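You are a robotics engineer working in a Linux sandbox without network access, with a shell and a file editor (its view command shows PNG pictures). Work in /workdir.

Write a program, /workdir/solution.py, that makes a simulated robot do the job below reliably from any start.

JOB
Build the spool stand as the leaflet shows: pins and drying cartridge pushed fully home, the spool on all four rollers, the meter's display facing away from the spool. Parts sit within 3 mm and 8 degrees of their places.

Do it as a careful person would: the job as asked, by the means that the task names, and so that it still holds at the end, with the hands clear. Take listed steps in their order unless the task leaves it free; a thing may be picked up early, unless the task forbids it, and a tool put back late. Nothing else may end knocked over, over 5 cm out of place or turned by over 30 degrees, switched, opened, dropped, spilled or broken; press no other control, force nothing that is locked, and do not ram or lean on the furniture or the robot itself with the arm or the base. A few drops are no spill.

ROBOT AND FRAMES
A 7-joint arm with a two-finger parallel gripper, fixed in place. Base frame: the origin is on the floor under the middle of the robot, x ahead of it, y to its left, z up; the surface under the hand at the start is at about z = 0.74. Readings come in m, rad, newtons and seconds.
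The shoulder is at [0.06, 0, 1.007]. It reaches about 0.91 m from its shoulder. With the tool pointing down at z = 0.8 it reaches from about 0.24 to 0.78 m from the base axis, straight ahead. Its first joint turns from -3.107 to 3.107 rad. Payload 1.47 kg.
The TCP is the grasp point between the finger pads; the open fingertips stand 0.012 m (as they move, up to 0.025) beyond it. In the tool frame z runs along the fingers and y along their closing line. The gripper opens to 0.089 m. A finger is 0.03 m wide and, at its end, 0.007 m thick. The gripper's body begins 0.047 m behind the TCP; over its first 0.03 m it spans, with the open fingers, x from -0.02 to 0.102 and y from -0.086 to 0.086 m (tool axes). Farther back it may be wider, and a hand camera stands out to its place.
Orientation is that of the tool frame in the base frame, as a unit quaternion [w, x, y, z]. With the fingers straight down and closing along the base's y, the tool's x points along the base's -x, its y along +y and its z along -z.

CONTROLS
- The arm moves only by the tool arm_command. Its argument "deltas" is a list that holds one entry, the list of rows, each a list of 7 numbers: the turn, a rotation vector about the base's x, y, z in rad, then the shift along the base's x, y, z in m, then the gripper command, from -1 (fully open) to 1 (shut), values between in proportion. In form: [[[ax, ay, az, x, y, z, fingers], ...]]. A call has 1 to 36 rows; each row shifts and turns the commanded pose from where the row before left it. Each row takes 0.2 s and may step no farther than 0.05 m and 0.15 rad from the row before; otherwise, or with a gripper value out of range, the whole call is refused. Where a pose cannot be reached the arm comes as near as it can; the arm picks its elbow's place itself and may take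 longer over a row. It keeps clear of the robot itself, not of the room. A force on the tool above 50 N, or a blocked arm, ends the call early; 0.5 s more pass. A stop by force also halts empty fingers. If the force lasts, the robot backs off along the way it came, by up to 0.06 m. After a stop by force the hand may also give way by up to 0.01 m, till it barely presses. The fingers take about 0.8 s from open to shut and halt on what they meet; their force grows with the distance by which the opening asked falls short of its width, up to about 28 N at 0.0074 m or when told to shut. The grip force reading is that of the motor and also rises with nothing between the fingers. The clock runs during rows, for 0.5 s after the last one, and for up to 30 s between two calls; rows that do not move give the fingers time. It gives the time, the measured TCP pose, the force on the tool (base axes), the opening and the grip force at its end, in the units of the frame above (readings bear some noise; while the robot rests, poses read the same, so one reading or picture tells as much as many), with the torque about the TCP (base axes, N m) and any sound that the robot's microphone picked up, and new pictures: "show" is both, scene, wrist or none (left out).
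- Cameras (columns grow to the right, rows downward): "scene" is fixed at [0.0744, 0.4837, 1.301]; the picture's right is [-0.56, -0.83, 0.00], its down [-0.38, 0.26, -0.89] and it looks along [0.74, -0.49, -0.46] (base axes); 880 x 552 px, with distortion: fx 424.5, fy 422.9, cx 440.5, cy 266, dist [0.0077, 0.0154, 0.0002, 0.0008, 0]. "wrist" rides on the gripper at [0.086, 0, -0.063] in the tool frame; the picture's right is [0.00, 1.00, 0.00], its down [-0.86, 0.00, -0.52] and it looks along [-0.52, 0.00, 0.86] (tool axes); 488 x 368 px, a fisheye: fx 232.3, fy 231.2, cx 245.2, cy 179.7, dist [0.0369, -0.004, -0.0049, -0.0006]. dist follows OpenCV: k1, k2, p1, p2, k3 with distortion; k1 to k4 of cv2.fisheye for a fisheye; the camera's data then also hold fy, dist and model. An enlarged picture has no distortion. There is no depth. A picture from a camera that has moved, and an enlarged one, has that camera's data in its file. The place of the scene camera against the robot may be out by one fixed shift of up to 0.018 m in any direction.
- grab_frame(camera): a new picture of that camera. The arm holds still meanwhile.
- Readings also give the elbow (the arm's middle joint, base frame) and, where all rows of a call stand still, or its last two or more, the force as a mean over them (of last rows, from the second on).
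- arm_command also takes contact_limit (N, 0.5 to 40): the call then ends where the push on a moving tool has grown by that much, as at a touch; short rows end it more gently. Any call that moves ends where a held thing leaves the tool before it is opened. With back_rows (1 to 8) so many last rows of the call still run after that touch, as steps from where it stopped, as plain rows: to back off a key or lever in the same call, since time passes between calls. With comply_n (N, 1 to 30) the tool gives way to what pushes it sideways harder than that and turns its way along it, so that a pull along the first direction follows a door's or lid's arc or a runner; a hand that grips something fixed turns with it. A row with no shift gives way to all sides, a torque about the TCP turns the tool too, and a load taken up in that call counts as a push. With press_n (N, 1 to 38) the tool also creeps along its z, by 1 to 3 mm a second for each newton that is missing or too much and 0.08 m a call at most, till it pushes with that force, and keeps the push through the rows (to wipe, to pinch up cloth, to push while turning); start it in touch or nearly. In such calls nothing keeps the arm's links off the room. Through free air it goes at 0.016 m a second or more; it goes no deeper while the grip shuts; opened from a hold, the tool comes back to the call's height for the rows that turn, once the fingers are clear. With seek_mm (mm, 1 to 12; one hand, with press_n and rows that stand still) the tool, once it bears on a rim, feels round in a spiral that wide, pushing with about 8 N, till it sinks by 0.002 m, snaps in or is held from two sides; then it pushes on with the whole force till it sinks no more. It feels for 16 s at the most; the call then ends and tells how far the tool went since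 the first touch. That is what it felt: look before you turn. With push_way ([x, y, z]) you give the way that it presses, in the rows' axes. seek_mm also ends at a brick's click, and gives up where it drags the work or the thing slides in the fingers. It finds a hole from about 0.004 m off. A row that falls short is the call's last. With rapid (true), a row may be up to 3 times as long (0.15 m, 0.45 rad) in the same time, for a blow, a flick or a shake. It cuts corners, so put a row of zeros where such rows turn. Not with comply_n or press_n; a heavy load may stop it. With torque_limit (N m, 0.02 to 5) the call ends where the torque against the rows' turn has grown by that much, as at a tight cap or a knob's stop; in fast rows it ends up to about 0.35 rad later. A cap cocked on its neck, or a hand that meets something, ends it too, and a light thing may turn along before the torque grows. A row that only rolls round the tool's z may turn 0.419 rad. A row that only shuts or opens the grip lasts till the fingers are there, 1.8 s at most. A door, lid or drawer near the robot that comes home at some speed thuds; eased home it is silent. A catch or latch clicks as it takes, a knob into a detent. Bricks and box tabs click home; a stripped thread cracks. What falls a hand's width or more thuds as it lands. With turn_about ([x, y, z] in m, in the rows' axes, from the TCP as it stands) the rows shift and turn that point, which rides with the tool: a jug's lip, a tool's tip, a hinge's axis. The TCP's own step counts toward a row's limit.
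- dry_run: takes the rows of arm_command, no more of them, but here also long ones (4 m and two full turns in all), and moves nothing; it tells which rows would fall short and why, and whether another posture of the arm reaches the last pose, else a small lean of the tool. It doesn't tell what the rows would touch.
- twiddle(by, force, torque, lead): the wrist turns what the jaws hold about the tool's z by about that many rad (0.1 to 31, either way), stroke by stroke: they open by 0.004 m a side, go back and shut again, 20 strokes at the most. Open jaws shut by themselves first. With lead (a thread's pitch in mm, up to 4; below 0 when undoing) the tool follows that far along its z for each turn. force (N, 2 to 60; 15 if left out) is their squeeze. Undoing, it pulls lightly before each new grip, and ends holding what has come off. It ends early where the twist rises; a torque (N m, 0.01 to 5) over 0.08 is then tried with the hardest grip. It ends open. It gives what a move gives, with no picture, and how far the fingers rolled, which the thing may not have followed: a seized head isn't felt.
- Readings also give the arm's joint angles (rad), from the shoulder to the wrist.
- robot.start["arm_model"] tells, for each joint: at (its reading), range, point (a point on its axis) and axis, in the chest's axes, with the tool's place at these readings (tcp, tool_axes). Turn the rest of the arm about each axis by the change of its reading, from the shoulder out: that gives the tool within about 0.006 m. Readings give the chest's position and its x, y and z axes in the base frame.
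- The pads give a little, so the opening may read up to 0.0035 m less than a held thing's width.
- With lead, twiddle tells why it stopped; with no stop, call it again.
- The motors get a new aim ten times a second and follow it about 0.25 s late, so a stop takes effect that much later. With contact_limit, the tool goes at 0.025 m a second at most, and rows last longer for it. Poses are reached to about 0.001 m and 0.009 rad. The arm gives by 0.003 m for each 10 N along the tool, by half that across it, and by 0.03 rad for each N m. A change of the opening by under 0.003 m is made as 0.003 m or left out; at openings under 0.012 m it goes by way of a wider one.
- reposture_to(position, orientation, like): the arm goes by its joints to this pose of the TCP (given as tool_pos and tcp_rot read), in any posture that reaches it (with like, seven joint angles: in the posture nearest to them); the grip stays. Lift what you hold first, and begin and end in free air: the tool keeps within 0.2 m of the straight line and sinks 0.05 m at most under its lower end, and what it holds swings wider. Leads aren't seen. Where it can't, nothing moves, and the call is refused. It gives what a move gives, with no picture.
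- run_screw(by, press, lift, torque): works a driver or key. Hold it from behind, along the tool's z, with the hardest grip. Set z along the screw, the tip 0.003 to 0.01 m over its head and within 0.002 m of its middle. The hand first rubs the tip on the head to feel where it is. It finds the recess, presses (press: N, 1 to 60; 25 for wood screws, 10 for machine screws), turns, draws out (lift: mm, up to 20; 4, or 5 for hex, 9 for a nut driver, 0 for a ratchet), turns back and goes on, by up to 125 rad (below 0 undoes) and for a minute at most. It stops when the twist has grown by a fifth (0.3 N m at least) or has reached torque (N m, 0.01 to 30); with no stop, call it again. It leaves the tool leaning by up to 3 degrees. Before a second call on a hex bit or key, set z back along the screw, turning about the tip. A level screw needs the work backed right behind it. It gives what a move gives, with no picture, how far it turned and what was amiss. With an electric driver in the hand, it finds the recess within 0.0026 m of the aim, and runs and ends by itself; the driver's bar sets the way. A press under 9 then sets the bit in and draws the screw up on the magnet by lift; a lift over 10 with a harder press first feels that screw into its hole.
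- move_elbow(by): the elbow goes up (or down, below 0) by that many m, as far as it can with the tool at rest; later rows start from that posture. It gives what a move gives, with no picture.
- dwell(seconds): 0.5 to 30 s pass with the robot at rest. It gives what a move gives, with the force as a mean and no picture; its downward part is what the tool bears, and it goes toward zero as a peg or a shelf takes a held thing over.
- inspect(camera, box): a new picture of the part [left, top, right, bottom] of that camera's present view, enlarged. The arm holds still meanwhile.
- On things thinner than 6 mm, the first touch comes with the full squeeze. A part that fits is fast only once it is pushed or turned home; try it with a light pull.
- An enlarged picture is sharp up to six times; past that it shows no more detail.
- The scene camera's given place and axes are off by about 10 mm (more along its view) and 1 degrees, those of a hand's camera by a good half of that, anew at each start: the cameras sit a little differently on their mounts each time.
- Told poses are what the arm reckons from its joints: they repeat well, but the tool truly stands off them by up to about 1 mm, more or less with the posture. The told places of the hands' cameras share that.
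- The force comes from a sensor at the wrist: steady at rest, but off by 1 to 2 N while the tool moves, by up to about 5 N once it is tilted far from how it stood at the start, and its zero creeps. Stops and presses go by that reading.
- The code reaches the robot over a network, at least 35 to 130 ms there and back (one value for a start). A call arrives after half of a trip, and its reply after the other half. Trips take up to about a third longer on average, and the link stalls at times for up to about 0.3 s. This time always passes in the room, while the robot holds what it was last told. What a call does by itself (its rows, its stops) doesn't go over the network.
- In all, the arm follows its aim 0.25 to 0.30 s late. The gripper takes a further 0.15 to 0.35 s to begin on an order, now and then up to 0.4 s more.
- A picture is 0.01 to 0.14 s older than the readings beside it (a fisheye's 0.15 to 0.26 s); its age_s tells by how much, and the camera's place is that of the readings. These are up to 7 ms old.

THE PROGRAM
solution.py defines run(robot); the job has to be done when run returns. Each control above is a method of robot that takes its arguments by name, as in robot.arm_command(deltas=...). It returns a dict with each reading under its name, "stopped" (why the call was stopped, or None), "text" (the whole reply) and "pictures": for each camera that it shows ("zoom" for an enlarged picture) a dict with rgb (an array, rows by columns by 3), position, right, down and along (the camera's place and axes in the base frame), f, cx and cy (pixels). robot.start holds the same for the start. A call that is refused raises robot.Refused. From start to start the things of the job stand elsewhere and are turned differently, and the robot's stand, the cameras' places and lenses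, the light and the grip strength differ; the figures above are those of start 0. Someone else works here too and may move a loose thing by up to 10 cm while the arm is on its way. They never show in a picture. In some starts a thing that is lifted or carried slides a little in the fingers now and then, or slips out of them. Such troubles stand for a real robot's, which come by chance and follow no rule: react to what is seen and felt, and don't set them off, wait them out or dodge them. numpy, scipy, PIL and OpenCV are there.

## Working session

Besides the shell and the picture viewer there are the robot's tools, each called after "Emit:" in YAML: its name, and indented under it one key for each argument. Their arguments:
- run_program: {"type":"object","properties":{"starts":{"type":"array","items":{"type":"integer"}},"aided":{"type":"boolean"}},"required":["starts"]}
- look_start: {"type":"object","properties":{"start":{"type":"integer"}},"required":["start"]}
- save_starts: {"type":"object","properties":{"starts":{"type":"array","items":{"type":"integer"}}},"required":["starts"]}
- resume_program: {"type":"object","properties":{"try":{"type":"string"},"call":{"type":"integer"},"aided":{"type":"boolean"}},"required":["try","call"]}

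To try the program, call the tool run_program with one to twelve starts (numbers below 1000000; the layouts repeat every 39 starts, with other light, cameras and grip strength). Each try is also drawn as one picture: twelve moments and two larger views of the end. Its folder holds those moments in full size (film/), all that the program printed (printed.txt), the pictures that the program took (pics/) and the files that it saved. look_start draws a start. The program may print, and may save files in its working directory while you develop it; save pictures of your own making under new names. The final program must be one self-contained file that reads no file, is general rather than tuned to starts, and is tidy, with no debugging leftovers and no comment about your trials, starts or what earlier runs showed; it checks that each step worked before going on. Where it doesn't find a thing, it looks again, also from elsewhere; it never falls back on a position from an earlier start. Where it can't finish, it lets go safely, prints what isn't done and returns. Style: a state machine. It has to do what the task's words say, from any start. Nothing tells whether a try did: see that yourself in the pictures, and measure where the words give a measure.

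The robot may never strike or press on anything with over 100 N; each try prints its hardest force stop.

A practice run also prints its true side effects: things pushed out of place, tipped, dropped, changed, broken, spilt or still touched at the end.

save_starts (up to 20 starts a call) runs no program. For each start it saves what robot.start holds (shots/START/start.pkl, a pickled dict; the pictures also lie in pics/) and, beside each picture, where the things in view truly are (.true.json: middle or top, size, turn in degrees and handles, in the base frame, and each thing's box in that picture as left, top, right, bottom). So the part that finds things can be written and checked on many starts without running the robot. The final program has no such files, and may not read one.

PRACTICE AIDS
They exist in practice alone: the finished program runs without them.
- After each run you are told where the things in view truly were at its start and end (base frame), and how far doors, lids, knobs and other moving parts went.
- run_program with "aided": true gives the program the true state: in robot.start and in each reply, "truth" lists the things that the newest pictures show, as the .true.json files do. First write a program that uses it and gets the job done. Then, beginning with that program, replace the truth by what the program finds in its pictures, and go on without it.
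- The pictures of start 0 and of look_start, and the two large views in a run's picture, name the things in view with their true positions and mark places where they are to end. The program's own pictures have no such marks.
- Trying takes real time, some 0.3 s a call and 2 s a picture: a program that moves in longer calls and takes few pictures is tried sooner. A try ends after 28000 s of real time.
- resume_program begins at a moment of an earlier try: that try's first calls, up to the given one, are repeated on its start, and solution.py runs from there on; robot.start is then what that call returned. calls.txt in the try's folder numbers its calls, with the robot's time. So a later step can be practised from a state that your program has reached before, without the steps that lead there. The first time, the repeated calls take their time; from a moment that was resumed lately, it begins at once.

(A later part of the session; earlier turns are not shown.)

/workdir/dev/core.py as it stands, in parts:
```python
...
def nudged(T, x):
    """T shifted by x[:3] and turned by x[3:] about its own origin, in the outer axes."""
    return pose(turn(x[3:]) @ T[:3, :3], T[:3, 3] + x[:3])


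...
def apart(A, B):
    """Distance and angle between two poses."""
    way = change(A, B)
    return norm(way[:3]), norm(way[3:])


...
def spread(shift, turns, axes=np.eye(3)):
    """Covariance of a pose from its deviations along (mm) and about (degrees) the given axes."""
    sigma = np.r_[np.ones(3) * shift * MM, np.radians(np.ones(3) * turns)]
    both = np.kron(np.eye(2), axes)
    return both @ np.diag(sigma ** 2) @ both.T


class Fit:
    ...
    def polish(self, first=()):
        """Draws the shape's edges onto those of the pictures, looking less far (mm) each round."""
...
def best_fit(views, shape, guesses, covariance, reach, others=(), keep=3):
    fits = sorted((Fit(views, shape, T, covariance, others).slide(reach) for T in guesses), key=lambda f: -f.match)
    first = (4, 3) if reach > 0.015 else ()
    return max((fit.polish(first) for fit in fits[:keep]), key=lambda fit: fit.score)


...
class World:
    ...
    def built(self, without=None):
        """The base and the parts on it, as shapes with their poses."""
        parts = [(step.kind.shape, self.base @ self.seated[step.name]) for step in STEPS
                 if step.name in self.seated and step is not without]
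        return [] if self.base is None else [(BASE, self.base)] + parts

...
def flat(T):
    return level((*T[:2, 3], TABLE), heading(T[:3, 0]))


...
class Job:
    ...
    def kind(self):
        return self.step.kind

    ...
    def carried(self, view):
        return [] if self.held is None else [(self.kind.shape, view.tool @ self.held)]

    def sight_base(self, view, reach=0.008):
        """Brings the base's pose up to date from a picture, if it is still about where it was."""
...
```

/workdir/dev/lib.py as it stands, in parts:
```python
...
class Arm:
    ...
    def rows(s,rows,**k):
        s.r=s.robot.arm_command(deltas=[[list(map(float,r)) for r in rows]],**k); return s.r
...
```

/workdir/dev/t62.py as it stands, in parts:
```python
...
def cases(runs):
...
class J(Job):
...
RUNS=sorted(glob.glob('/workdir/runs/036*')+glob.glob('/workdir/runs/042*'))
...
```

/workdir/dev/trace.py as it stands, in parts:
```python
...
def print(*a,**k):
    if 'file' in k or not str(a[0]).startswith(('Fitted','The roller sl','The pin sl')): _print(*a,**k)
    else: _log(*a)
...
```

```bash
cd /workdir; cat src/a_geometry.py src/b_shapes.py
```

```text
"""Builds the spool stand of the leaflet: rollers, pins, guide, meter, spool, cartridge."""
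import copy
import functools
import itertools
import math
from collections import Counter, namedtuple

import cv2
import numpy as np
from scipy.optimize import least_squares
from scipy.spatial import ConvexHull
from scipy.spatial.transform import Rotation

MM = 1e-3
TABLE = 0.74
X, Y, Z = np.eye(3)
norm = np.linalg.norm
inv = np.linalg.inv


# ---------------------------------------------------------------- poses

def pose(rotation=None, place=(0, 0, 0)):
    T = np.eye(4)
    T[:3, 3] = place
    if rotation is not None:
        T[:3, :3] = rotation
    return T


def turn(vector):
    return cv2.Rodrigues(np.array(vector, float))[0]


def turn_of(rotation):
    return Rotation.from_matrix(rotation).as_rotvec()


def twist(x):
    return pose(turn(x[3:]), x[:3])


def level(place, yaw=0.0):
    return pose(turn(Z * yaw), place)


def apply(T, points):
    return np.asarray(points) @ T[:3, :3].T + T[:3, 3]


def moved(T, shift):
    return pose(T[:3, :3], T[:3, 3] + shift)


def nudged(T, x):
    """T shifted by x[:3] and turned by x[3:] about its own origin, in the outer axes."""
    return pose(turn(x[3:]) @ T[:3, :3], T[:3, 3] + x[:3])


def change(A, B):
    """The nudge that takes A to B."""
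    return np.r_[B[:3, 3] - A[:3, 3], turn_of(B[:3, :3] @ A[:3, :3].T)]


def unit(v):
    return v / max(norm(v), 1e-12)


def angle(a, b):
    return math.acos(np.clip(unit(a) @ unit(b), -1, 1))


def wrap(a):
    return (a + math.pi) % (2 * math.pi) - math.pi


def heading(v):
    return math.atan2(v[1], v[0])


def swing(a, b):
    """The smallest rotation that takes direction a to direction b."""
    return turn(unit(np.cross(a, b)) * angle(a, b))


def apart(A, B):
    """Distance and angle between two poses."""
    way = change(A, B)
    return norm(way[:3]), norm(way[3:])


def near(A, B, distance, turned):
    return bool((np.array(apart(A, B)) < (distance, turned)).all())


def outward(point):
    """The level direction away from the robot at a point."""
    return unit(point * [1, 1, 0])


def between(A, B, step, spin=0.14):
    """Evenly spaced poses from just after A up to B."""
    way = change(A, B)
    count = max(1, math.ceil(norm(way[:3]) / step), math.ceil(norm(way[3:]) / spin))
    return [nudged(A, way * (k + 1) / count) for k in range(count)]


def hand_down(yaw):
    """Fingers straight down, the camera on the side that yaw points to."""
    return turn(Z * yaw) @ np.diag([1.0, -1.0, -1.0])


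# ---------------------------------------------------------------- shapes (drawn in mm)

BLUE, ORANGE, YELLOW, GREEN, BLACK, DARK, RED, WHITE, PALE, MAT, PLAIN = range(11)


def box(xs, ys, zs):
    return np.array([[x, y, z] for x in xs for y in ys for z in zs], float)


def ring(radius, x, n=32):
    a = (np.arange(n) + 0.5) * 2 * math.pi / n
    return np.c_[np.full(n, x), radius * np.cos(a), radius * np.sin(a)]


def lathe(profile, n=32):
    return np.vstack([ring(radius, x, n) for x, radius in profile])


def rounded(width, length, radius, z, n=4):
    return np.array([[sx * (width / 2 - radius) + radius * math.cos(a),
                      sy * (length / 2 - radius) + radius * math.sin(a), z]
                     for k, (sx, sy) in enumerate([(1, 1), (-1, 1), (-1, -1), (1, -1)])
                     for a in np.linspace(k, k + 1, n + 1) * math.pi / 2])


def rectangle(a, b, z):
    return np.array([[-a, -b, z], [a, -b, z], [a, b, z], [-a, b, z]], float)


class Shape:
    """Convex solids of known colours and lines drawn on them, with points along all edges."""

    def __init__(self, solids, lines=(), step=1.5):
        self.tones, self.planes, self.corners = [], [], []
        edges = []
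        for tone, points in solids:
            hull = ConvexHull(points)
            normals = hull.equations[:, :3]
            self.tones.append(tone)
            self.planes.append(np.unique(np.round(hull.equations, 5), axis=0) * [1, 1, 1, MM])
            self.corners.append(points[hull.vertices] * MM)
            for i, neighbours in enumerate(hull.neighbors):
                for k, j in enumerate(neighbours):
                    bend = normals[i] @ normals[j]
                    if j > i and bend < 0.99999:
                        a, b = points[np.delete(hull.simplices[i], k)]
                        edges.append((a, b, normals[i], normals[j], bend < 0.85, tone))
        for points, normal in lines:
            edges += [(a, b, normal, normal, True, PLAIN) for a, b in zip(points, np.roll(points, -1, 0))]
        a, b, side0, side1, sharp, tone = map(np.array, zip(*edges))
        length = norm(b - a, axis=1)
        count = np.maximum(1, np.round(length / step)).astype(int)
        e = np.repeat(np.arange(len(count)), count)
        share = (np.concatenate([np.arange(n) for n in count]) + 0.5) / count[e]
        self.points = (a[e] + (b - a)[e] * share[:, None]) * MM
        self.along = ((b - a) / length[:, None])[e]
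        self.side0, self.side1, self.sharp, self.tone = side0[e], side1[e], sharp[e], tone[e]
        self.length = (length / count)[e] * MM
        self.hull = np.vstack(self.corners)
        self.middle = (self.hull.min(0) + self.hull.max(0)) / 2
        self.radius = norm(self.hull - self.middle, axis=1).max()
        self.sparse = self.points[np.unique(np.round(self.points / (2.5 * step * MM)), axis=0, return_index=True)[1]]
        centres = [c.mean(0) for c in self.corners]
        self.balls = [(m, norm(c - m, axis=1).max()) for c, m in zip(self.corners, centres)]

    def crosses(self, points, eye, start=0.0, grow=-1e-4, tone=None):
        """Which of the lines from the points to the eye pass through a solid."""
        ray = eye - points
        hit = np.zeros(len(points), bool)
        for planes, own, (centre, radius) in zip(self.planes, self.tones, self.balls):
            if tone is not None and own != tone:
                continue
            close = norm(np.cross(centre - points, ray), axis=1) < (radius + 2 * abs(grow)) * norm(ray, axis=1)
            i = np.flatnonzero(close & ~hit)
            rate = ray[i] @ planes[:, :3].T
            rate[rate == 0] = 1e-12
            t = (grow - points[i] @ planes[:, :3].T - planes[:, 3]) / rate
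            hit[i] = np.where(rate < 0, t, start).max(1, initial=start) < np.where(rate > 0, t, 1).min(1, initial=1)
        return hit

    def gaps(self, points, cap):
        """How far each point lies outside the solids, up to cap; below zero inside."""
        gap = np.full(len(points), cap)
        for planes, (centre, radius) in zip(self.planes, self.balls):
            i = np.flatnonzero(norm(points - centre, axis=1) < radius + cap)
            if len(i):
                gap[i] = np.minimum(gap[i], (points[i] @ planes[:, :3].T + planes[:, 3]).max(1))
        return gap


FORK_ROWS = (-15, 65)
FORK_X, FORK_OUTSIDE, AXLE_Z = 20.5, 33, 43.5
PLATE_Z = 11.5
GUIDE_SOCKET, METER_SOCKET = (-30, -77), (28, -77)


def base_shape():
    plate = [rounded(118, 198, 11, PLATE_Z), rounded(120, 200, 12, PLATE_Z - 1), rounded(120, 200, 12, 3.5)]
    solids, lines = [np.vstack(plate)], []
    for y in FORK_ROWS:
        for s in (-1, 1):
            solids.append(box((s * 13.9, s * 27.1), (y - 10.5, y + 10.5), (PLATE_Z, 30.8)))
            for a, b in ((9, 13.9), (27.1, FORK_OUTSIDE)):
                eye = [(s * a, 7.9), (s * (a + 0.6), 8.5), (s * (b - 0.6), 8.5), (s * b, 7.9)]
                solids.append(lathe(eye, 24) + [0, y, AXLE_Z])
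                solids.append(np.vstack([box((s * a, s * b), (y - 11, y + 11), (PLATE_Z,)),
                                         box((s * a, s * b), (y - 6.5, y + 6.5), (38,))]))
                lines += [(ring(4.8, s * x, 16) + [0, y, AXLE_Z], X * s * way) for x, way in ((a, -1), (b, 1))]
    for (x, y), a, b, z in ((METER_SOCKET, 15.3, 8.3, 19.5), (GUIDE_SOCKET, 12.3, 9.3, 23.5)):
        solids.append(box((x - a, x + a), (y - b, y + b), (PLATE_Z, z)))
        lines.append((rectangle(a - 2.05, b - 2.05, z) + [x, y, 0], Z))
    return Shape([(BLUE, s) for s in solids], lines)


def roller_shape():
    solids = [lathe([(s * 6, 15), (s * 4.8, 15), (s * 3, 12.5)]) for s in (-1, 1)]
    solids.append(lathe([(-3.5, 12.5), (3.5, 12.5)]))
    lines = [(ring(radius, s * 6), X * s) for s in (-1, 1) for radius in (11, 6)]
    return Shape([(ORANGE, s) for s in solids], lines, 1)


def pin_shape():
    return Shape([(YELLOW, lathe([(-19, 7), (-18, 8), (-6.5, 8), (-6, 7.5)])),
                  (PLAIN, lathe([(-7, 3.95), (17, 3.95), (19, 1.95)]))], step=1)


def guide_shape():
    eye = lathe([(-5.4, 10.4), (-4.9, 10.9), (4.9, 10.9), (5.4, 10.4)])[:, [1, 0, 2]] + [0, 0, 26]
    lines = [(ring(4, s * 5.4, 16)[:, [1, 0, 2]] + [0, 0, 26], Y * s) for s in (-1, 1)]
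    return Shape([(GREEN, box((-8.93, 8.93), (-5.93, 5.93), (-36.93, 20))), (GREEN, eye)], lines)


def meter_shape():
    """Drawn a shade small, as a dark thing looks in a picture."""
    body = np.vstack([box((-16, 16), (-5, 5), (-6, 14)), box((-14, 14), (-7, 7), (-6, 14)),
                      box((-14, 14), (-5, 5), (-8, 16))])
    tab, display = box((-12, 12), (-5, 5), (-16, -7)), box((-12, 12), (-7.2, -6), (-2, 12))
    return Shape([*((BLACK, solid - 0.13 * np.sign(solid)) for solid in (body, tab)), (PLAIN, display)], step=1)


def spool_shape():
    flanges = [(BLACK, lathe([(s * 21.8, 70), (s * 19.6, 70)], 48)) for s in (-1, 1)]
    lines = [(ring(26.2, s * 21.8), X * s) for s in (-1, 1)]
    return Shape(flanges + [(RED, lathe([(-20.5, 60), (20.5, 60)], 48))], lines, 3)


def cartridge_shape():
    solids = [lathe([(-29.4, 11), (-28.4, 12), (-12.5, 12)]), lathe([(-13.5, 29), (-10.5, 29)]),
              lathe([(-11.5, 25), (26.5, 25), (29.5, 22)])]
    return Shape([(WHITE, s) for s in solids], [(ring(12.2, -13.5), -X)])


def tip_depth(opening):
    """How far the fingertips stand beyond the TCP: they swing on 55 mm links."""
    return math.sqrt(0.055 ** 2 - (opening / 2 - 0.00894) ** 2) - 0.02974


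def finger_solids(opening):
    y, z = opening / 2 / MM, tip_depth(opening) / MM
    solids = []
    for s in (-1, 1):
        for half, inner, outer, end in ((15, 0, 2.2, -0.5), (16, 2, 6.5, 0.4)):
            outline = rounded(2 * half, 39, 3, 0, 3)[:, [0, 2, 1]] + [0, 0, z + end - 19.5]
            solids.append(np.vstack([outline + [0, s * (y + d), 0] for d in (inner, outer)]))
        solids.append(np.vstack([box((-8, 8), (s * (y + 6), s * (y + 12.5)), (z - 39, z - 11)),
                                 box((-4, 4), (s * (y + 6), s * (y + 12.5)), (z - 6,))]))
    return solids


def body_solids(opening):
    y, z = opening / 2 / MM, tip_depth(opening) / MM
    solids = [np.vstack([box((-21, 21), (-46, 46), (-47,)), box((-24, 24), (-52, 52), (-53,)),
                         box((-38, 38), (-52, 52), (-150,))])]
    for s in (-1, 1):
        solids.append(np.vstack([box((-15, 15), (s * (y + 3), s * (y + 18)), (z - 35, z - 48)),
                                 box((-15, 15), (s * (y / 2 + 10), s * (y + 42)), (z - 62,))]))
        solids.append(box((-8, 8), (s * 30, s * (y / 1.6 + 59)), (z - 60, z - 100)))
    return solids


def wrist_solids():
    camera = np.vstack([box((68,), (-22, 22), (-70,)), box((102,), (-22, 22), (-50,)),
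                        box((90,), (-22, 22), (-108,)), box((124,), (-22, 22), (-88,))])
    stalk = np.vstack([box((20,), (-12, 12), (-105, -145)), box((95,), (-12, 12), (-75, -110))])
    wrist = lathe([(-150, 52), (-190, 125), (-300, 125)], 12)[:, [1, 2, 0]]
    return [camera, stalk, box((-58, -20), (-28, 28), (-82, -130)), wrist]


Hand = namedtuple("Hand", "seen fingers bulk")


@functools.lru_cache(None)
def hand_shapes(millimetres):
    """The hand at an opening: what its camera sees of it, its fingers, and all that lies behind them."""
    fingers, body = finger_solids(millimetres * MM), body_solids(millimetres * MM)
    return Hand(*(Shape([(BLACK, solid) for solid in solids], step=step)
                  for solids, step in ((fingers + body, 5), (fingers, 1.2), (body + wrist_solids(), 4))))


def leaflet_shape():
    """The room that the leaflet takes up behind the middle of its lower edge."""
    return Shape([(WHITE, np.vstack([box((-235, 235), (-8, 200), (0,)), box((-235, 235), (140, 200), (270,))]))], step=6)


BASE = base_shape()
LEAFLET = leaflet_shape()
```

```bash
cd /workdir; cat src/c_vision.py src/d_arm.py
```

```text
# ---------------------------------------------------------------- pictures

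MOUNT = pose(turn(Y * -0.54324) @ turn(Z * math.pi / 2), (0.08613, 0, -0.06374))
TABLE_COLOUR = np.array([115, 140, 112], np.float32)
HUES = {BLUE: (207, 22, 0.30), ORANGE: (18, 10, 0.48), YELLOW: (44, 12, 0.42),
        GREEN: (118, 20, 0.38), RED: (-2, 10, 0.36)}


def ramp(x, middle, width):
    return np.clip((x - middle) / width + 0.5, 0, 1)


def table_gain(rgb, otherwise):
    """Channel gains that bring the table top to its usual colour, whatever the light."""
    smooth = cv2.GaussianBlur(rgb.astype(np.float32), (0, 0), 1.5)
    r, g, b = smooth.transpose(2, 0, 1)
    table = (g * g > 1.19 * r * b) & (g > 0.9 * r) & (g < 1.6 * r) & (g > 0.35 * np.percentile(g, 90))
    return TABLE_COLOUR / np.median(smooth[table], axis=0) if table.mean() > 0.06 else otherwise


def sample(image, pixels):
    pixels = pixels.astype(np.float32)
    return cv2.remap(image, pixels[..., 0], pixels[..., 1], cv2.INTER_LINEAR, borderMode=cv2.BORDER_REPLICATE)


class Lens:
    def __init__(self, picture):
        self.focal = np.array([picture["f"], picture.get("fy", picture["f"])])
        self.centre = np.array([picture["cx"], picture["cy"]])
        self.size = np.array(picture["rgb"].shape[1::-1])
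        self.fisheye = picture.get("model") == "fisheye"
        self.dist = np.asarray(picture.get("dist", np.zeros(5)), float)

    def project(self, points):
        xy = points[..., :2] / np.maximum(points[..., 2:], 1e-3)
        r = np.maximum(norm(xy, axis=-1, keepdims=True), 1e-9)
        k = self.dist
        if self.fisheye:
            a = np.arctan(r)
            xy = xy / r * a * (1 + k[0] * a ** 2 + k[1] * a ** 4 + k[2] * a ** 6 + k[3] * a ** 8)
        else:
            xy = xy * (1 + k[0] * r ** 2 + k[1] * r ** 4)
        return xy * self.focal + self.centre

    def ray(self, pixel):
        want = (np.asarray(pixel, float) - self.centre) / self.focal
        xy = want.copy()
        for _ in range(25):
            xy += want - (self.project(np.r_[xy, 1]) - self.centre) / self.focal
        return unit(np.r_[xy, 1])

    def shows(self, pixels, border=5):
        inside = ((pixels > border) & (pixels < self.size - border)).all(-1)
        if self.fisheye:
            inside &= norm((pixels - self.centre) / self.focal, axis=-1) < 1.05
        return inside


class View:
    """A picture, where its camera stood, and the things that may hide a part in it; a dark one is smoothed more."""

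    def __init__(self, picture, gain, mount_error=np.eye(4), reading=None):
        axes = Rotation.from_matrix(np.c_[picture["right"], picture["down"], picture["along"]]).as_matrix()
        self.told, self.hand = pose(axes, picture["position"]), []
        if reading:
            self.tool = pose(axes @ MOUNT[:3, :3].T, reading["tool_pos"])
            self.told = self.tool @ MOUNT
            self.hand = [(hand_shapes(round(reading["opening"] / MM)).seen, self.tool)]
        self.mount(mount_error)
        self.lens = Lens(picture)
        self.rgb = (picture["rgb"] * gain).astype(np.float32)
        self.blur = 0.6 * math.sqrt(max(gain.mean(), 1.36))
        self.soft = cv2.GaussianBlur(np.sqrt(self.rgb) * 16, (0, 0), self.blur)
        self.maps = {}

    def mount(self, error):
        self.camera = self.told @ error
        self.eye = self.camera[:3, 3]

    def project(self, points):
        return self.lens.project((points - self.eye) @ self.camera[:3, :3])

    def on_level(self, pixel, z):
        ray = self.camera[:3, :3] @ self.lens.ray(pixel)
        return self.eye + ray * (z - self.eye[2]) / min(ray[2], -1e-3)

    def shows(self, points, others=()):
        """Which points lie in the picture, hidden neither by the hand nor by other shapes."""
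        shown = self.lens.shows(self.project(points)) & ((points - self.eye) @ self.camera[:3, 2] > 0)
        for shape, T in [*self.hand, *others]:
            shown &= ~shape.crosses(apply(inv(T), points), apply(inv(T), self.eye), grow=2 * MM)
        return shown

    def scale(self, point):
        """Pixels to the metre at a point."""
        across = self.camera[:3, :2].T * MM
        return norm(self.project(point + across) - self.project(point), axis=1).mean() / MM

    def tone(self, tone):
        """For each pixel, from 0 to 1, how well it has that colour."""
        if "hsv" not in self.maps:
            smooth = cv2.GaussianBlur(self.rgb, (0, 0), self.blur) / 255
            self.maps["hsv"] = cv2.cvtColor(smooth, cv2.COLOR_RGB2HSV).transpose(2, 0, 1)
        if tone not in self.maps:
            hue, saturation, value = self.maps["hsv"]
            if tone in (BLACK, DARK):
                share = ramp(-value, -0.28 if tone == BLACK else -0.36, 0.1) * ramp(-saturation * value, -0.06, 0.03)
            elif tone == WHITE:
                warm = ramp(-abs(hue - 45), -30, 16) * ramp(value, 0.56, 0.12)
                shaded = np.maximum(ramp(-saturation, -0.11, 0.05),
                                    ramp(-saturation, -0.22, 0.05) * ramp(-abs(hue - 55), -32, 10))
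                share = np.maximum(warm, 0.45 * shaded * ramp(value, 0.2, 0.1))
            elif tone == PALE:
                around = cv2.medianBlur(np.clip(value * 255, 140, 255).astype(np.uint8), 51) / 255
                share = ramp(value / around, 1.17, 0.1) * ramp(-saturation, -0.17, 0.05)
            elif tone == MAT:
                share = ramp(-abs(hue - 120), -26, 10) * ramp(-abs(saturation - 0.22), -0.14, 0.04)
            else:
                middle, spread, least = HUES[tone]
                off = abs((hue - middle + 180) % 360 - 180)
                share = ramp(-off, -spread, 6) * ramp(saturation, least, 0.16) * ramp(saturation * value, 0.055, 0.03)
            self.maps[tone] = share.astype(np.float32)
        return self.maps[tone]

    def reduced(self, tone, cell):
        """A colour map, or with tone None the edges' doubled directions, in cells of that many pixels."""
        if (tone, cell) not in self.maps:
            full = self.soft if tone is None else self.tone(tone)
            small = cv2.resize(full, None, fx=1 / cell, fy=1 / cell, interpolation=cv2.INTER_AREA)
            if tone is None:
                gx, gy = (cv2.Sobel(small, cv2.CV_32F, *d) / 8 for d in ((1, 0), (0, 1)))
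                energy = (gx * gx + gy * gy).sum(2)
                small = np.dstack([(gx * gx - gy * gy).sum(2), 2 * (gx * gy).sum(2)]) / (energy + 60)[..., None]
            self.maps[tone, cell] = small
        return self.maps[tone, cell]


# ---------------------------------------------------------------- fitting shapes to pictures

class Outline:
    """The edges of a shape that a view shows, as pixels with outward normals."""

    def __init__(self, view, shape, T, others=(), most=700):
        eye = apply(inv(T), view.eye)
        ray = eye - shape.points
        front0, front1 = (ray * shape.side0).sum(1) > 0, (ray * shape.side1).sum(1) > 0
        rim = front0 != front1
        i = np.flatnonzero(rim | (shape.sharp & front0 & front1))
        self.thinned = max(1.0, len(i) / (2 * most))
        i = i[np.arange(0, len(i), self.thinned).astype(int)]
        i = i[~shape.crosses(shape.points[i], eye)]
        whole = max(shape.length[i].sum(), 1e-9)
        i = i[view.lens.shows(view.project(apply(T, shape.points[i])))]
        for other, place in list(others) + view.hand:
            to_other = inv(place) @ T
            grow = -1e-4 if other is shape else 3e-4
            i = i[~other.crosses(apply(to_other, shape.points[i]), apply(to_other, eye), 0.01, grow)]
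        self.seen = shape.length[i].sum() / whole
        self.points, self.rim, self.tone = shape.points[i], rim[i], shape.tone[i]
        self.pixels = view.project(apply(T, self.points))
        along = view.project(apply(T, self.points + 1e-4 * shape.along[i])) - self.pixels
        stretch = np.maximum(norm(along, axis=1), 1e-9)
        self.weight = stretch / 1e-4 * shape.length[i] * self.thinned
        out = np.cross(shape.along[i], ray[i])
        out *= (np.sign((out * (shape.side0 + shape.side1)[i]).sum(1)) / np.maximum(norm(out, axis=1), 1e-12))[:, None]
        normal = along[:, ::-1] * [1, -1] / stretch[:, None]
        outward = view.project(apply(T, self.points + 1e-4 * out)) - self.pixels
        self.normals = normal * np.where((normal * outward).sum(1) < 0, -1, 1)[:, None]
        self.outer = self.rim & (self.tone != PLAIN)
        for tone in set(self.tone[self.outer]):
            j = np.flatnonzero(self.outer & (self.tone == tone))
            self.outer[j] = ~shape.crosses(self.points[j] + 8e-4 * out[j], eye, -2.0, tone=tone)

    def __len__(self):
        return len(self.points)


def best_shift(view, outline, reach):
    """The shift in pixels that lays an outline best on the picture's edges and colours, and its score."""
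    cell = 1 if reach <= 14 else 2 ** math.ceil(math.log2(reach / 14))
    steps = np.arange(-math.ceil(reach / cell), math.ceil(reach / cell) + 1)
    shifts = np.stack(np.meshgrid(steps, steps), -1).reshape(1, -1, 2)
    every = slice(None, None, 1 + len(outline) // 300)
    at = ((outline.pixels[every] + 0.5) / cell - 0.5)[:, None] + shifts
    normals, outer, tones = outline.normals[every], outline.outer[every], outline.tone[every]
    weight = outline.weight[every] * np.where(outline.rim[every], 1, 0.5)
    doubled = np.c_[normals[:, 0] ** 2 - normals[:, 1] ** 2, 2 * normals[:, 0] * normals[:, 1]]
    score = weight @ (sample(view.reduced(None, cell), at) * doubled[:, None]).sum(2) / weight.sum()
    for tone in set(tones[outer]):
        j = outer & (tones == tone)
        colour, aside = view.reduced(tone, cell), 1.5 * normals[j][:, None]
        score += weight[j] @ (sample(colour, at[j] - aside) - sample(colour, at[j] + aside)) / weight[outer].sum()
    k = np.argmax(score - 0.05 * (norm(shifts[0], axis=1) * cell / reach) ** 2)
    return shifts[0, k] * cell, score[k]


def edge_offsets(view, outline, reach):
    """Along each normal, the way to the likeliest edge, and that edge's strength."""
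    steps = np.arange(-reach - 1, reach + 1.01, 0.5)
    across = outline.normals[:, None] * steps[None, :, None]
    along = outline.normals[:, ::-1] * [1, -1]
    profile = sum(sample(view.soft, (outline.pixels + d * along)[:, None] + across) for d in (-1.5, 0, 1.5)) / 3
    slope = norm(profile[:, 2:] - profile[:, :-2], axis=2)
    before, middle, after, steps = slope[:, :-2], slope[:, 1:-1], slope[:, 2:], steps[2:-2]
    peak = (middle >= before) & (middle > after) & (middle > 1.5)
    liking = np.where(peak, np.sqrt(middle) * np.exp(-(steps / reach) ** 2), 0)
    rows, k = np.arange(len(outline)), liking.argmax(1)
    fine = 0.25 * ((before - after) / np.minimum(before - 2 * middle + after, -1e-6))[rows, k]
    found = liking[rows, k] > 0
    return np.where(found, steps[k] + fine, reach), np.where(found, middle[rows, k], 0)


def pixel_rates(view, points, T):
    """How the points' pixels move with each of the six nudges of T."""
    here = view.project(apply(T, points))
    return np.stack([view.project(apply(nudged(T, 1e-5 * e), points)) - here for e in np.eye(6)], -1) / 1e-5


def spread(shift, turns, axes=np.eye(3)):
    """Covariance of a pose from its deviations along (mm) and about (degrees) the given axes."""
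    sigma = np.r_[np.ones(3) * shift * MM, np.radians(np.ones(3) * turns)]
    both = np.kron(np.eye(2), axes)
    return both @ np.diag(sigma ** 2) @ both.T


class Fit:
    """A shape laid onto its edges in some views, starting from a pose known as well as the covariance says."""

    def __init__(self, views, shape, T, covariance, others=()):
        self.views, self.shape, self.others = views, shape, others
        self.T, self.guess, self.prior = T, T, inv(covariance)
        self.match = self.sharp = self.colour = self.score = self.seen = 0.0

    def outlines(self, most=700):
        both = [(view, Outline(view, self.shape, self.T, self.others, most)) for view in self.views]
        return [(view, outline) for view, outline in both if len(outline) > 8]

    def step(self, matrix, vector):
        self.T = nudged(self.T, np.linalg.solve(matrix + self.prior, vector + self.prior @ change(self.T, self.guess)))

    def slide(self, reach):
        """Shifts the shape, without turning it, to the best place within reach."""
        while reach:
            matrix, vector, matches = np.zeros((6, 6)), np.zeros(6), []
            for view, outline in self.outlines(300):
                middle = outline.points.mean(0)
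                shift, match = best_shift(view, outline, max(3.0, reach * view.scale(apply(self.T, middle))))
                rates = pixel_rates(view, middle, self.T) * [1, 1, 1, 0, 0, 0]
                matrix += rates.T @ rates
                vector += rates.T @ shift
                matches.append(match * min(1.0, 2 * outline.seen))
            self.match = np.mean(matches) if matches else 0.0
            self.step(matrix, vector)
            reach = reach / 4 if reach > 8 * MM else 0
        return self

    def polish(self, first=()):
        """Draws the shape's edges onto those of the pictures, looking less far (mm) each round."""
        for reach in (*first, 2.0, 1.4, 1.0, 0.7, 0.5, 0.4, 0.4):
            matrix, vector = np.zeros((6, 6)), np.zeros(6)
            for view, outline in self.outlines():
                reach_px = max(1.5, round(2 * reach * MM * view.scale(apply(self.T, self.shape.middle))) / 2)
                offset, strength = edge_offsets(view, outline, reach_px)
                rates = (pixel_rates(view, outline.points, self.T) * outline.normals[:, :, None]).sum(1)
                weight = outline.weight * np.minimum(strength / 8, 1) * np.where(outline.rim, 0.02, 0.01)
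                left = offset
                for width in (1.0, 0.6, 0.4):
                    robust = weight / (1 + (left / (width * reach_px)) ** 2) ** 2
                    part, pull = rates.T @ (rates * robust[:, None]), rates.T @ (robust * offset)
                    trial = np.linalg.solve(part + self.prior, pull + self.prior @ change(self.T, self.guess))
                    left = offset - rates @ trial
                matrix += part
                vector += pull
            self.step(matrix, vector)
        return self.judge()

    def judge(self):
        """Shares of the rim that lie on an edge (sharp) and have the right colour inside (colour).

        Deep shadow tells little about a colour, so it counts less.
        """
        sharp, colour, rim, outer, self.seen = 0.0, 0.0, 1e-9, 1e-9, 0.0
        for view, outline in self.outlines():
            scale = view.scale(apply(self.T, self.shape.middle))
            close = max(0.9, 0.3 * MM * scale)
            offset, strength = edge_offsets(view, outline, round(4 * close) / 2)
            weight = outline.weight * np.where(outline.rim, 1, 0.3)
            sharp += weight @ ((abs(offset) < close) * np.minimum(strength / 5, 1))
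            rim += weight.sum()
            for tone in set(outline.tone[outline.outer]):
                j = outline.outer & (outline.tone == tone)
                inside = outline.pixels[j] - outline.normals[j] * max(1.5, 0.7 * MM * scale)
                share, black = (sample(view.tone(each), inside[:, None])[:, 0] for each in (tone, BLACK))
                colour += outline.weight[j] @ share
                outer += outline.weight[j] @ (1 - 0.7 * (tone in HUES) * black * (1 - share))
            self.seen = max(self.seen, outline.seen)
        self.sharp, self.colour = sharp / rim, colour / outer
        self.score = self.sharp + 0.5 * self.colour
        return self


def best_fit(views, shape, guesses, covariance, reach, others=(), keep=3):
    fits = sorted((Fit(views, shape, T, covariance, others).slide(reach) for T in guesses), key=lambda f: -f.match)
    first = (4, 3) if reach > 0.015 else ()
    return max((fit.polish(first) for fit in fits[:keep]), key=lambda fit: fit.score)


def fan(T, half, step, axis=Z, pivot=np.zeros(3)):
    """T turned in steps (degrees) to both sides, about an axis that passes its origin at an offset."""
    turns = np.radians(np.arange(-half, half + 1e-6, step))[:, None] * axis
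    return [nudged(T, np.r_[pivot - turn(by) @ pivot, by]) for by in turns]


# ---------------------------------------------------------------- the arm

WIDEST = 0.0888


class Chain:
    """The arm's joints, used with the elbow up and the wrist kept short of where it would flip over."""

    def __init__(self, start):
        model = start["arm_model"]
        chest = pose(np.array(start["chest axes"]).T, start["chest position"])
        self.zero, self.limits = np.array(model["at"]), np.array(model["range"])
        self.limits[4], self.limits[5, 0] = (-1.7, 1.7), 0.12
        self.points = apply(chest, model["point"])
        self.axes = np.array([unit(chest[:3, :3] @ axis) for axis in model["axis"]])
        self.tool = chest @ pose(turn(turn_of(np.array(model["tool_axes"]).T)), model["tcp"])
        self.shoulder = self.points[1]

    def forward(self, joints):
        """The tool's pose, a point on each joint's axis, and those axes."""
        T, points, axes = np.eye(4), np.zeros((7, 3)), np.zeros((7, 3))
        for k, (point, axis, by) in enumerate(zip(self.points, self.axes, joints - self.zero)):
            points[k], axes[k] = apply(T, point), T[:3, :3] @ axis
            R = turn(axis * by)
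            T = T @ pose(R, point - R @ point)
        return T @ self.tool, points, axes

    def bearing(self, point):
        return heading(point - self.shoulder)

    def within_reach(self, T):
        return norm(T[:3, 3] - 0.247 * T[:3, 2] - self.shoulder) < 0.725 and norm(T[:2, 3]) > 0.25

    def has_spare(self, joints, spare):
        """Whether all joints have some travel (rad) left, and the arm is short of being stretched out."""
        travel = np.minimum(joints - self.limits[:, 0], self.limits[:, 1] - joints).min()
        return travel > spare and norm(self.forward(joints)[1][4] - self.shoulder) < 0.647 - 0.06 * spare

    def solve(self, T, spare=0.15):
        """Joint angles that reach a tool pose with some travel to spare, or None."""
        if not self.within_reach(T):
            return None
        joints = np.array([self.bearing(T[:3, 3] - 0.15 * T[:3, 2]), 0.1, 0, 2.1, 0, 1.0, 0])
        here = self.forward(joints)[0]
        x = swing(T[:3, 2], here[:3, 2]) @ T[:3, 0]
        joints[6] = math.atan2(x @ here[:3, 1], x @ here[:3, 0])
        free = [0, 1, 3, 4, 5, 6]
        for _ in range(25):
            here, points, axes = self.forward(joints)
            miss = change(here, T) * [1, 1, 1, 0.3, 0.3, 0.3]
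            if norm(miss) < 1e-3:
                joints[6] = wrap(joints[6])
                return joints if self.has_spare(joints, spare) else None
            rates = np.c_[np.cross(axes, here[:3, 3] - points), 0.3 * axes][free]
            step = np.linalg.solve(rates @ rates.T + 1e-4 * np.eye(6), rates @ miss)
            joints[free] += step / max(1.0, abs(step).max() / 0.5)
        return None


class Arm:
    """Moves the tool through poses and keeps track of the pose that it was last sent to."""

    def __init__(self, robot):
        self.robot = robot
        self.chain = Chain(robot.start)
        self.reading = robot.start
        self.aim = self.tool
        self.fingers = -1.0

    @property
    def tool(self):
        w, x, y, z = self.reading["tcp_rot"]
        return pose(Rotation.from_quat([x, y, z, w]).as_matrix(), self.reading["tool_pos"])

    @property
    def joints(self):
        return np.array(self.reading["joint angles"])

    @property
    def opening(self):
        return self.reading["opening"]

    def tangled(self, laden):
        """Whether the arm has left its working posture; a reversed shoulder can only be undone with an empty hand."""
        joints = self.joints
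        return not 0 < joints[5] < 2.1 or abs(joints[4]) > 2.2 or (abs(joints[2]) > 1.5 and not laden)

    def send(self, poses, **options):
        """Runs a row to each of the poses; tells whether all of them ran."""
        for first in range(0, len(poses), 36):
            path, rows = [self.aim], []
            for T in poses[first:first + 36]:
                step = np.round(change(path[-1], T), 4)
                path.append(nudged(path[-1], step))
                rows.append([*step[3:].tolist(), *step[:3].tolist(), self.fingers])
            self.reading = self.robot.arm_command(deltas=[rows], **options)
            if self.reading["stopped"]:
                self.aim = self.nearest(path)
                return False
            if not near(self.tool, path[-1], 0.006, 0.05):
                self.aim = self.tool
                return False
            self.aim = path[-1]
        return True

    def nearest(self, path):
        tool = self.tool
        poses = path[:1] + [T for a, b in zip(path, path[1:]) for T in between(a, b, apart(a, b)[0] / 10 + 1e-5, 0.01)]
        return min(poses, key=lambda T: norm(change(T, tool) * [1, 1, 1, 0.1, 0.1, 0.1]))

    def move(self, *goals, step=0.04, **options):
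        poses = [T for a, b in zip((self.aim, *goals), goals) for T in between(a, b, step)]
        return self.send(poses + poses[-1:], **options)

    def seek(self, way, force, width):
        """Presses along a direction and feels round for the opening."""
        self.send([self.aim] * 3, press_n=force, seek_mm=width, push_way=way.tolist())
        self.aim = self.tool

    def shift(self, way, **options):
        return self.move(moved(self.aim, way), **options)

    def set_opening(self, width):
        self.fingers = float(np.clip(1 - 2 * width / WIDEST, -1, 1))
        self.send([self.aim])

    def squeeze(self, width):
        """Closes on something of a known width, no harder than it takes to hold it firmly."""
        for by in (0.0033, 0.0065):
            self.set_opening(width - by)
            if self.reading["grip_force"] > 13:
                break

    def unwind(self, most):
        """Rolls the hand back by the last joint, by so much at most."""
        self.move(self.aim @ pose(turn(Z * np.clip(-self.joints[6], -most, most))))

    def rise(self, towards):
        """Goes straight up, and then into the working posture, high over the table on the side of a point."""
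        self.shift(Z * max(0, 1.05 - self.aim[2, 3]))
        T = viewpoint(outward(towards) * 0.47 + Z * TABLE, heading(towards), 0.54, 0.46)
        x, y, z, w = Rotation.from_matrix(T[:3, :3]).as_quat().tolist()
        goal = dict(position=T[:3, 3].tolist(), orientation=[w, x, y, z], like=self.chain.solve(T).tolist())
        for radius in (0.45, 0.52, 0.4):
            try:
                self.reading = self.robot.reposture_to(**goal)
                self.aim = self.tool
                return
            except self.robot.Refused:
                self.move(pose(self.aim[:3, :3], outward(self.aim[:3, 3]) * radius + Z * 1.08))
                self.unwind(1.5)
                self.raise_elbow()

    def raise_elbow(self):
        """Brings the elbow back up if it has swung to one side."""
        shoulder, wrist = self.chain.shoulder, self.chain.forward(self.joints)[1][4]
        line = unit(wrist - shoulder)
        if abs(unit(np.cross(line, self.reading["elbow"] - shoulder)) @ unit(Z - line * line[2])) > 0.28:
            self.reading = self.robot.move_elbow(by=0.3)
            self.aim = self.tool
```

```bash
cd /workdir; cat dev/t67.py dev/t65.py; cat build.py; cat dev/rv.py
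```

```text
from t62 import *
rng=np.random.default_rng(1); n=0; bad=Counter(); tot=Counter()
for name,step,w,held,views,truth,ok in cases(RUNS[::2]+[r for r in RUNS if '042_start144' in r]):
    if step.kind.name not in('pin','roller') or rng.random()<.5: continue
    j=J(w,step,held); j.sight_base(views[2]); B=w.base
    for dist in (.005,.012,.03,.07):
        a=rng.uniform(0,6.28); w.base=nudged(B,np.r_[dist*math.cos(a),dist*math.sin(a),0,0,0,rng.normal(0,dist)])
        f=j.sight_base(views[2]); wrong=f and apart(w.base@step.seat,B@step.seat)[0]>.002
        tot[dist]+=1; bad[dist,'wrong' if wrong else 'found' if f else 'lost']+=1
print(sorted(bad.items()))
from rv import *
import re
R=Run('042_start144'); S,st=pickle.load(open(R.d+'/snaps.pkl','rb'))
class J(Job):
    def __init__(s,w,step,held): s.world,s.step,s.held=w,step,held
import core; bf=core.best_fit; LOG=[]
def spy(*a,**k):
    f=bf(*a,**k); LOG.append(f); return f
core.best_fit=spy
for k in S:
    if k[1]=='align':
        w,s=snap('042_start144',k[0],'align'); step=next(x for x in STEPS if x.name==s['step']); j=J(w,step,s['held'])
        ids=[i for i,e in enumerate(R.L) if e[0]>k[0]][:2]; LOG.clear()
        a=j.sight_held(R.at(ids[0])); b=j.sight_base(R.at(ids[1]))
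        print(k[0],step.name,a,b,[(round(float(f.sharp),2),round(float(f.colour),2)) for f in LOG],(change(s['held'],j.held)*1e3).round(1))
import glob,sys
src=''.join(open(f).read() for f in sorted(glob.glob('/workdir/src/*.py'))).rstrip()+'\n'
open('/workdir/dev/core.py','w').write(src)
a=sys.argv[1:]
if a and a[0]=='final': open('/workdir/solution.py','w').write(src)
if a and a[0]=='dev':   # build.py dev [step names to skip ...] [file.py to append]
    src+=open('/workdir/dev/trace.py').read()+f"SKIP={[x for x in a[1:] if not x.endswith('.py')]!r}\n"+''.join(open(x).read() for x in a[1:] if x.endswith('.py'))
    open('/workdir/solution.py','w').write(src)
import sys,pickle,glob
sys.path.insert(0,'/workdir/dev')
from core import *
from mont import mont
np.set_printoptions(suppress=True,precision=2,linewidth=170)
def show(T): return f"{np.round(T[:3,3]*1e3,1)} {np.round(Rotation.from_matrix(T[:3,:3]).as_euler('xyz',True),1)}"
def P(x,y,z,rx=0,ry=0,rz=0): return pose(Rotation.from_euler('xyz',[rx,ry,rz],True).as_matrix(),np.array([x,y,z])*MM)
class Run:
    def __init__(s,r):
        s.d=sorted(glob.glob('/workdir/runs/*'))[-1] if r=='-' else sorted(glob.glob('/workdir/runs/%s*'%r))[0]
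        s.L=pickle.load(open(s.d+'/views.pkl','rb'))
    def at(s,i):
        c,n,p,g,m,r=s.L[i]; p=dict(p); p['rgb']=cv2.imdecode(p['rgb'],1); return View(p,g,m,r)
    def idx(s,k): return max(i for i,e in enumerate(s.L) if e[1]<=k)
    def view(s,k): return s.at(s.idx(k))
def draw(v,shape,T,others=(),k=3,crop=True):
    im=cv2.resize(np.clip(v.rgb,0,255).astype(np.uint8),None,fx=k,fy=k,interpolation=cv2.INTER_CUBIC); o=Outline(v,shape,T,others)
    u=(o.pixels+.5)*k-.5
    for p,b in zip(u,o.outer): cv2.circle(im,tuple(np.round(p*16).astype(int).tolist()),16,(255,0,255) if b else (0,255,255),-1,cv2.LINE_AA,4)
    if crop:
        c=(u.min(0)+u.max(0))/2; h=int((u.max(0)-u.min(0)).max()*.6); im=cv2.getRectSubPix(im,(2*h,2*h),tuple(c.tolist()))
    return im
def snap(run,c,name=None):
    S,st=pickle.load(open(Run(run).d+'/snaps.pkl','rb')); s=[v for k,v in S.items() if k[0]==c and name in(None,k[1])][0]
    K={k.name:k for k in KINDS}; w=World(Chain(st))
    for k in('base','leaflet','table','bare_spots','seated'): setattr(w,k,s[k])
    w.loose=[Thing(K[n],*r) for n,*r in s['loose']]; w.empty_holders=[(K[n].holder,T) for n,T in s['empty']]
    return w,s
def surveys(run):
    """groups of consecutive fisheye frames taken by a survey"""
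    R=Run(run); G={}
    for i,e in enumerate(R.L):
        if e[2].get('model')=='fisheye': G.setdefault(e[1],[]).append(i)
    return R,[g for g in G.values() if len(g)>1]
```

```bash
cd /workdir/dev; cat t62.py; cat > t68.py <<'EOF'
from t62 import *
rng=np.random.default_rng(1); rows=[]
for name,step,w,held,views,truth,ok in cases(RUNS[::2]+[r for r in RUNS if '042_start144' in r]):
    if step.kind.name not in('pin','roller') or rng.random()<.5: continue
    j=J(w,step,held); j.sight_base(views[2]); B=w.base
    for vi in (1,2):
      view=views[vi]
      for dist in (0,.005,.012,.03,.07):
        a=rng.uniform(0,6.28); T=flat(nudged(B,np.r_[dist*math.cos(a),dist*math.sin(a),0,0,0,rng.normal(0,dist)])); w.base=T
        slack=spread([4, 4, 0.5], [0.15, 0.15, 1.5]); others=w.built()[1:]+j.carried(view)
        f1=best_fit([view], BASE, fan(T, 2, 2), slack, .008, others, keep=2); f2=Fit([view], BASE, T, slack, others).polish()
        f3=best_fit([view], BASE, fan(T, 2, 2), slack, .025, others, keep=2)
        rows.append((name,vi,dist,[(f.score,f.sharp,f.colour,f.seen,apart(f.T,T)[0],apart(f.T@step.seat,B@step.seat)[0]) for f in (f1,f2,f3)]))
pickle.dump(rows,open('t68.pkl','wb'))
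EOF
time python3 t68.py
```

```text
"""offline sight_held: replay lift + align pictures with variants, compare with the pose implied by the seat"""
from rv import *
import os,re
def cases(runs):
    for d in runs:
        name=os.path.basename(d); R=Run(name); S,st=pickle.load(open(d+'/snaps.pkl','rb')); keys=list(S)
        for i,k in enumerate(keys):
            if k[1]=='lift' and [x[1] for x in keys[i+1:i+3]]==['carry','align'] and keys[i+3][1] in('lower_in','slide_in'):
                ok=keys[i+4][1]=='release'
                ids=[j for j,e in enumerate(R.L) if k[0]<e[0]<=keys[i+3][0]]
                if len(ids)!=4: continue
                step=next(s for s in STEPS if s.name==S[k]['step']); w,_=snap(name,keys[i+2][0],'align'); truth=None
                if ok:
                    w2,s2=snap(name,keys[i+4][0],'release'); v=R.at(ids[-1]+1) if not step.kind.pushed else None
                    if v is not None: truth=inv(v.tool)@step.kind.like(w2.goal(step),v.tool@S[k]['held'])
                yield name,step,w,S[k]['held'],[R.at(j) for j in(ids[0],ids[1],ids[3])],truth,ok
class J(Job):
    def __init__(s,w,step,held): s.world,s.step,s.held=w,step,held
TIP={'guide':(0,0,-.037),'meter':(0,0,-.016),'pin':(.019,0,0),'cartridge':(.03,0,0),'roller':(0,0,0),'spool':(0,0,0)}
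def evaluate(cls,runs,kinds,verbose=False):
    out={}
    for name,step,w,held,views,truth,ok in cases(runs):
        if step.kind.name not in kinds: continue
        j=cls(w,step,held.copy())
        for v in views: j.sight_held(v)
        tip=np.array(TIP[step.kind.name]); R=views[-1].tool[:3,:3]
        a=(apply(j.held,tip)-apply(held,tip))*1e3; b=None if truth is None else (apply(j.held,tip)-apply(truth,tip))*1e3
        c=None if truth is None else (apply(held,tip)-apply(truth,tip))*1e3
        out.setdefault(step.kind.name,[]).append((name,a,b,c,np.degrees(change(held,j.held)[3:])))
        if verbose: print(name[-8:],step.name,ok,'moved',a.round(1),out[step.kind.name][-1][-1].round(1),'err',None if b is None else b.round(1),'err as grasped',None if c is None else c.round(1))
    for k,L in out.items():
        B=np.array([x[2] for x in L if x[2] is not None]); A=np.array([x[1] for x in L])
        print(k,len(L),'moved mean',A.mean(0),'sd',A.std(0),*(('| err mean',B.mean(0),'sd',B.std(0)) if len(B) else ()))
    return out
RUNS=sorted(glob.glob('/workdir/runs/036*')+glob.glob('/workdir/runs/042*'))
if __name__=='__main__': evaluate(J,RUNS,sys.argv[1:],True)
real	3m57.077s
user	3m54.956s
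sys	0m1.965s
```

```bash
cd /workdir/dev; cat > t69.py <<'EOF'
import pickle,numpy as np
from collections import Counter
rows=pickle.load(open('t68.pkl','rb'))
def old(F):
    f=F[0]; return f if f[3]>.05 and f[0]>.85 else None
def new(F):
    f=F[0]
    if f[0]<1.2: f=max(f,F[1],key=lambda f:f[1])
    un=f[4]<.0015 and f[1]>.5
    return f if f[3]>.05 and f[0]>(.7 if un else .85) else None
def wide(F):
    f=F[0]
    if f[0]<1.2: f=max(F,key=lambda f:f[1])
    un=f[4]<.0015 and f[1]>.5
    return f if f[3]>.05 and f[0]>(.7 if un else .85) else None
def wide2(F,th=.6):
    f=F[0]
    if f[0]<1.2: f=max(F,key=lambda f:f[1])
    un=f[4]<.0015
    return f if f[3]>.05 and f[0]>(.7 if un else .85) and f[1]>(.5 if un else th) else None
for nm,r in (('old',old),('new',new),('wide',wide),('wide2',wide2)):
    c=Counter()
    for name,vi,d,F in rows:
        f=r(F); c[vi,d,'lost' if f is None else 'wrong' if f[5]>.002 else 'ok']+=1
    print(nm,*[f"{k}:{v}" for k,v in sorted(c.items()) if k[2]!='ok' and not (k[2]=='lost' and k[1]>.02)])
ok=np.array([F[0][:4] for n,vi,d,F in rows if d==0]); print('true',np.percentile(ok,[0,2,5,10,50],axis=0).round(2))
for n,vi,d,F in rows:
    if d==0 and F[0][0]<1.1: print(n,vi,np.round(F[0],3),np.round(F[1],3))
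w=np.array([f[:5] for n,vi,d,F in rows for f in F if f[5]>.002]); print('wrong',np.percentile(w,[50,90,95,99,100],axis=0).round(3))
EOF
python3 t69.py
```

```text
old (1, 0.005, 'wrong'):2 (1, 0.012, 'lost'):16 (1, 0.012, 'wrong'):15 (1, 0.03, 'wrong'):6 (1, 0.07, 'wrong'):4 (2, 0.012, 'lost'):12 (2, 0.012, 'wrong'):19 (2, 0.03, 'wrong'):6 (2, 0.07, 'wrong'):4
new (1, 0.005, 'wrong'):2 (1, 0.012, 'lost'):15 (1, 0.012, 'wrong'):16 (1, 0.03, 'wrong'):5 (1, 0.07, 'wrong'):4 (2, 0.012, 'lost'):12 (2, 0.012, 'wrong'):19 (2, 0.03, 'wrong'):7 (2, 0.07, 'wrong'):4
wide (1, 0.005, 'wrong'):1 (1, 0.012, 'lost'):5 (1, 0.012, 'wrong'):5 (1, 0.03, 'wrong'):17 (1, 0.07, 'wrong'):6 (2, 0.012, 'lost'):1 (2, 0.012, 'wrong'):3 (2, 0.03, 'wrong'):15 (2, 0.07, 'wrong'):10
wide2 (1, 0.005, 'wrong'):1 (1, 0.012, 'lost'):7 (1, 0.012, 'wrong'):3 (1, 0.03, 'wrong'):8 (1, 0.07, 'wrong'):2 (2, 0.012, 'lost'):1 (2, 0.012, 'wrong'):3 (2, 0.03, 'wrong'):8 (2, 0.07, 'wrong'):6
true [[0.99 0.66 0.66 0.06]
 [1.25 0.76 0.9  0.07]
 [1.27 0.78 0.95 0.07]
 [1.3  0.8  0.96 0.07]
 [1.36 0.86 1.   0.18]]
042_start144 2 [0.989 0.657 0.664 0.277 0.    0.   ] [0.989 0.657 0.664 0.277 0.    0.   ]
wrong [[0.609 0.245 0.738 0.162 0.002]
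 [1.035 0.594 1.    0.304 0.018]
 [1.116 0.666 1.    0.337 0.025]
 [1.33  0.834 1.    0.441 0.035]
 [1.5   1.    1.    0.552 0.047]]
```

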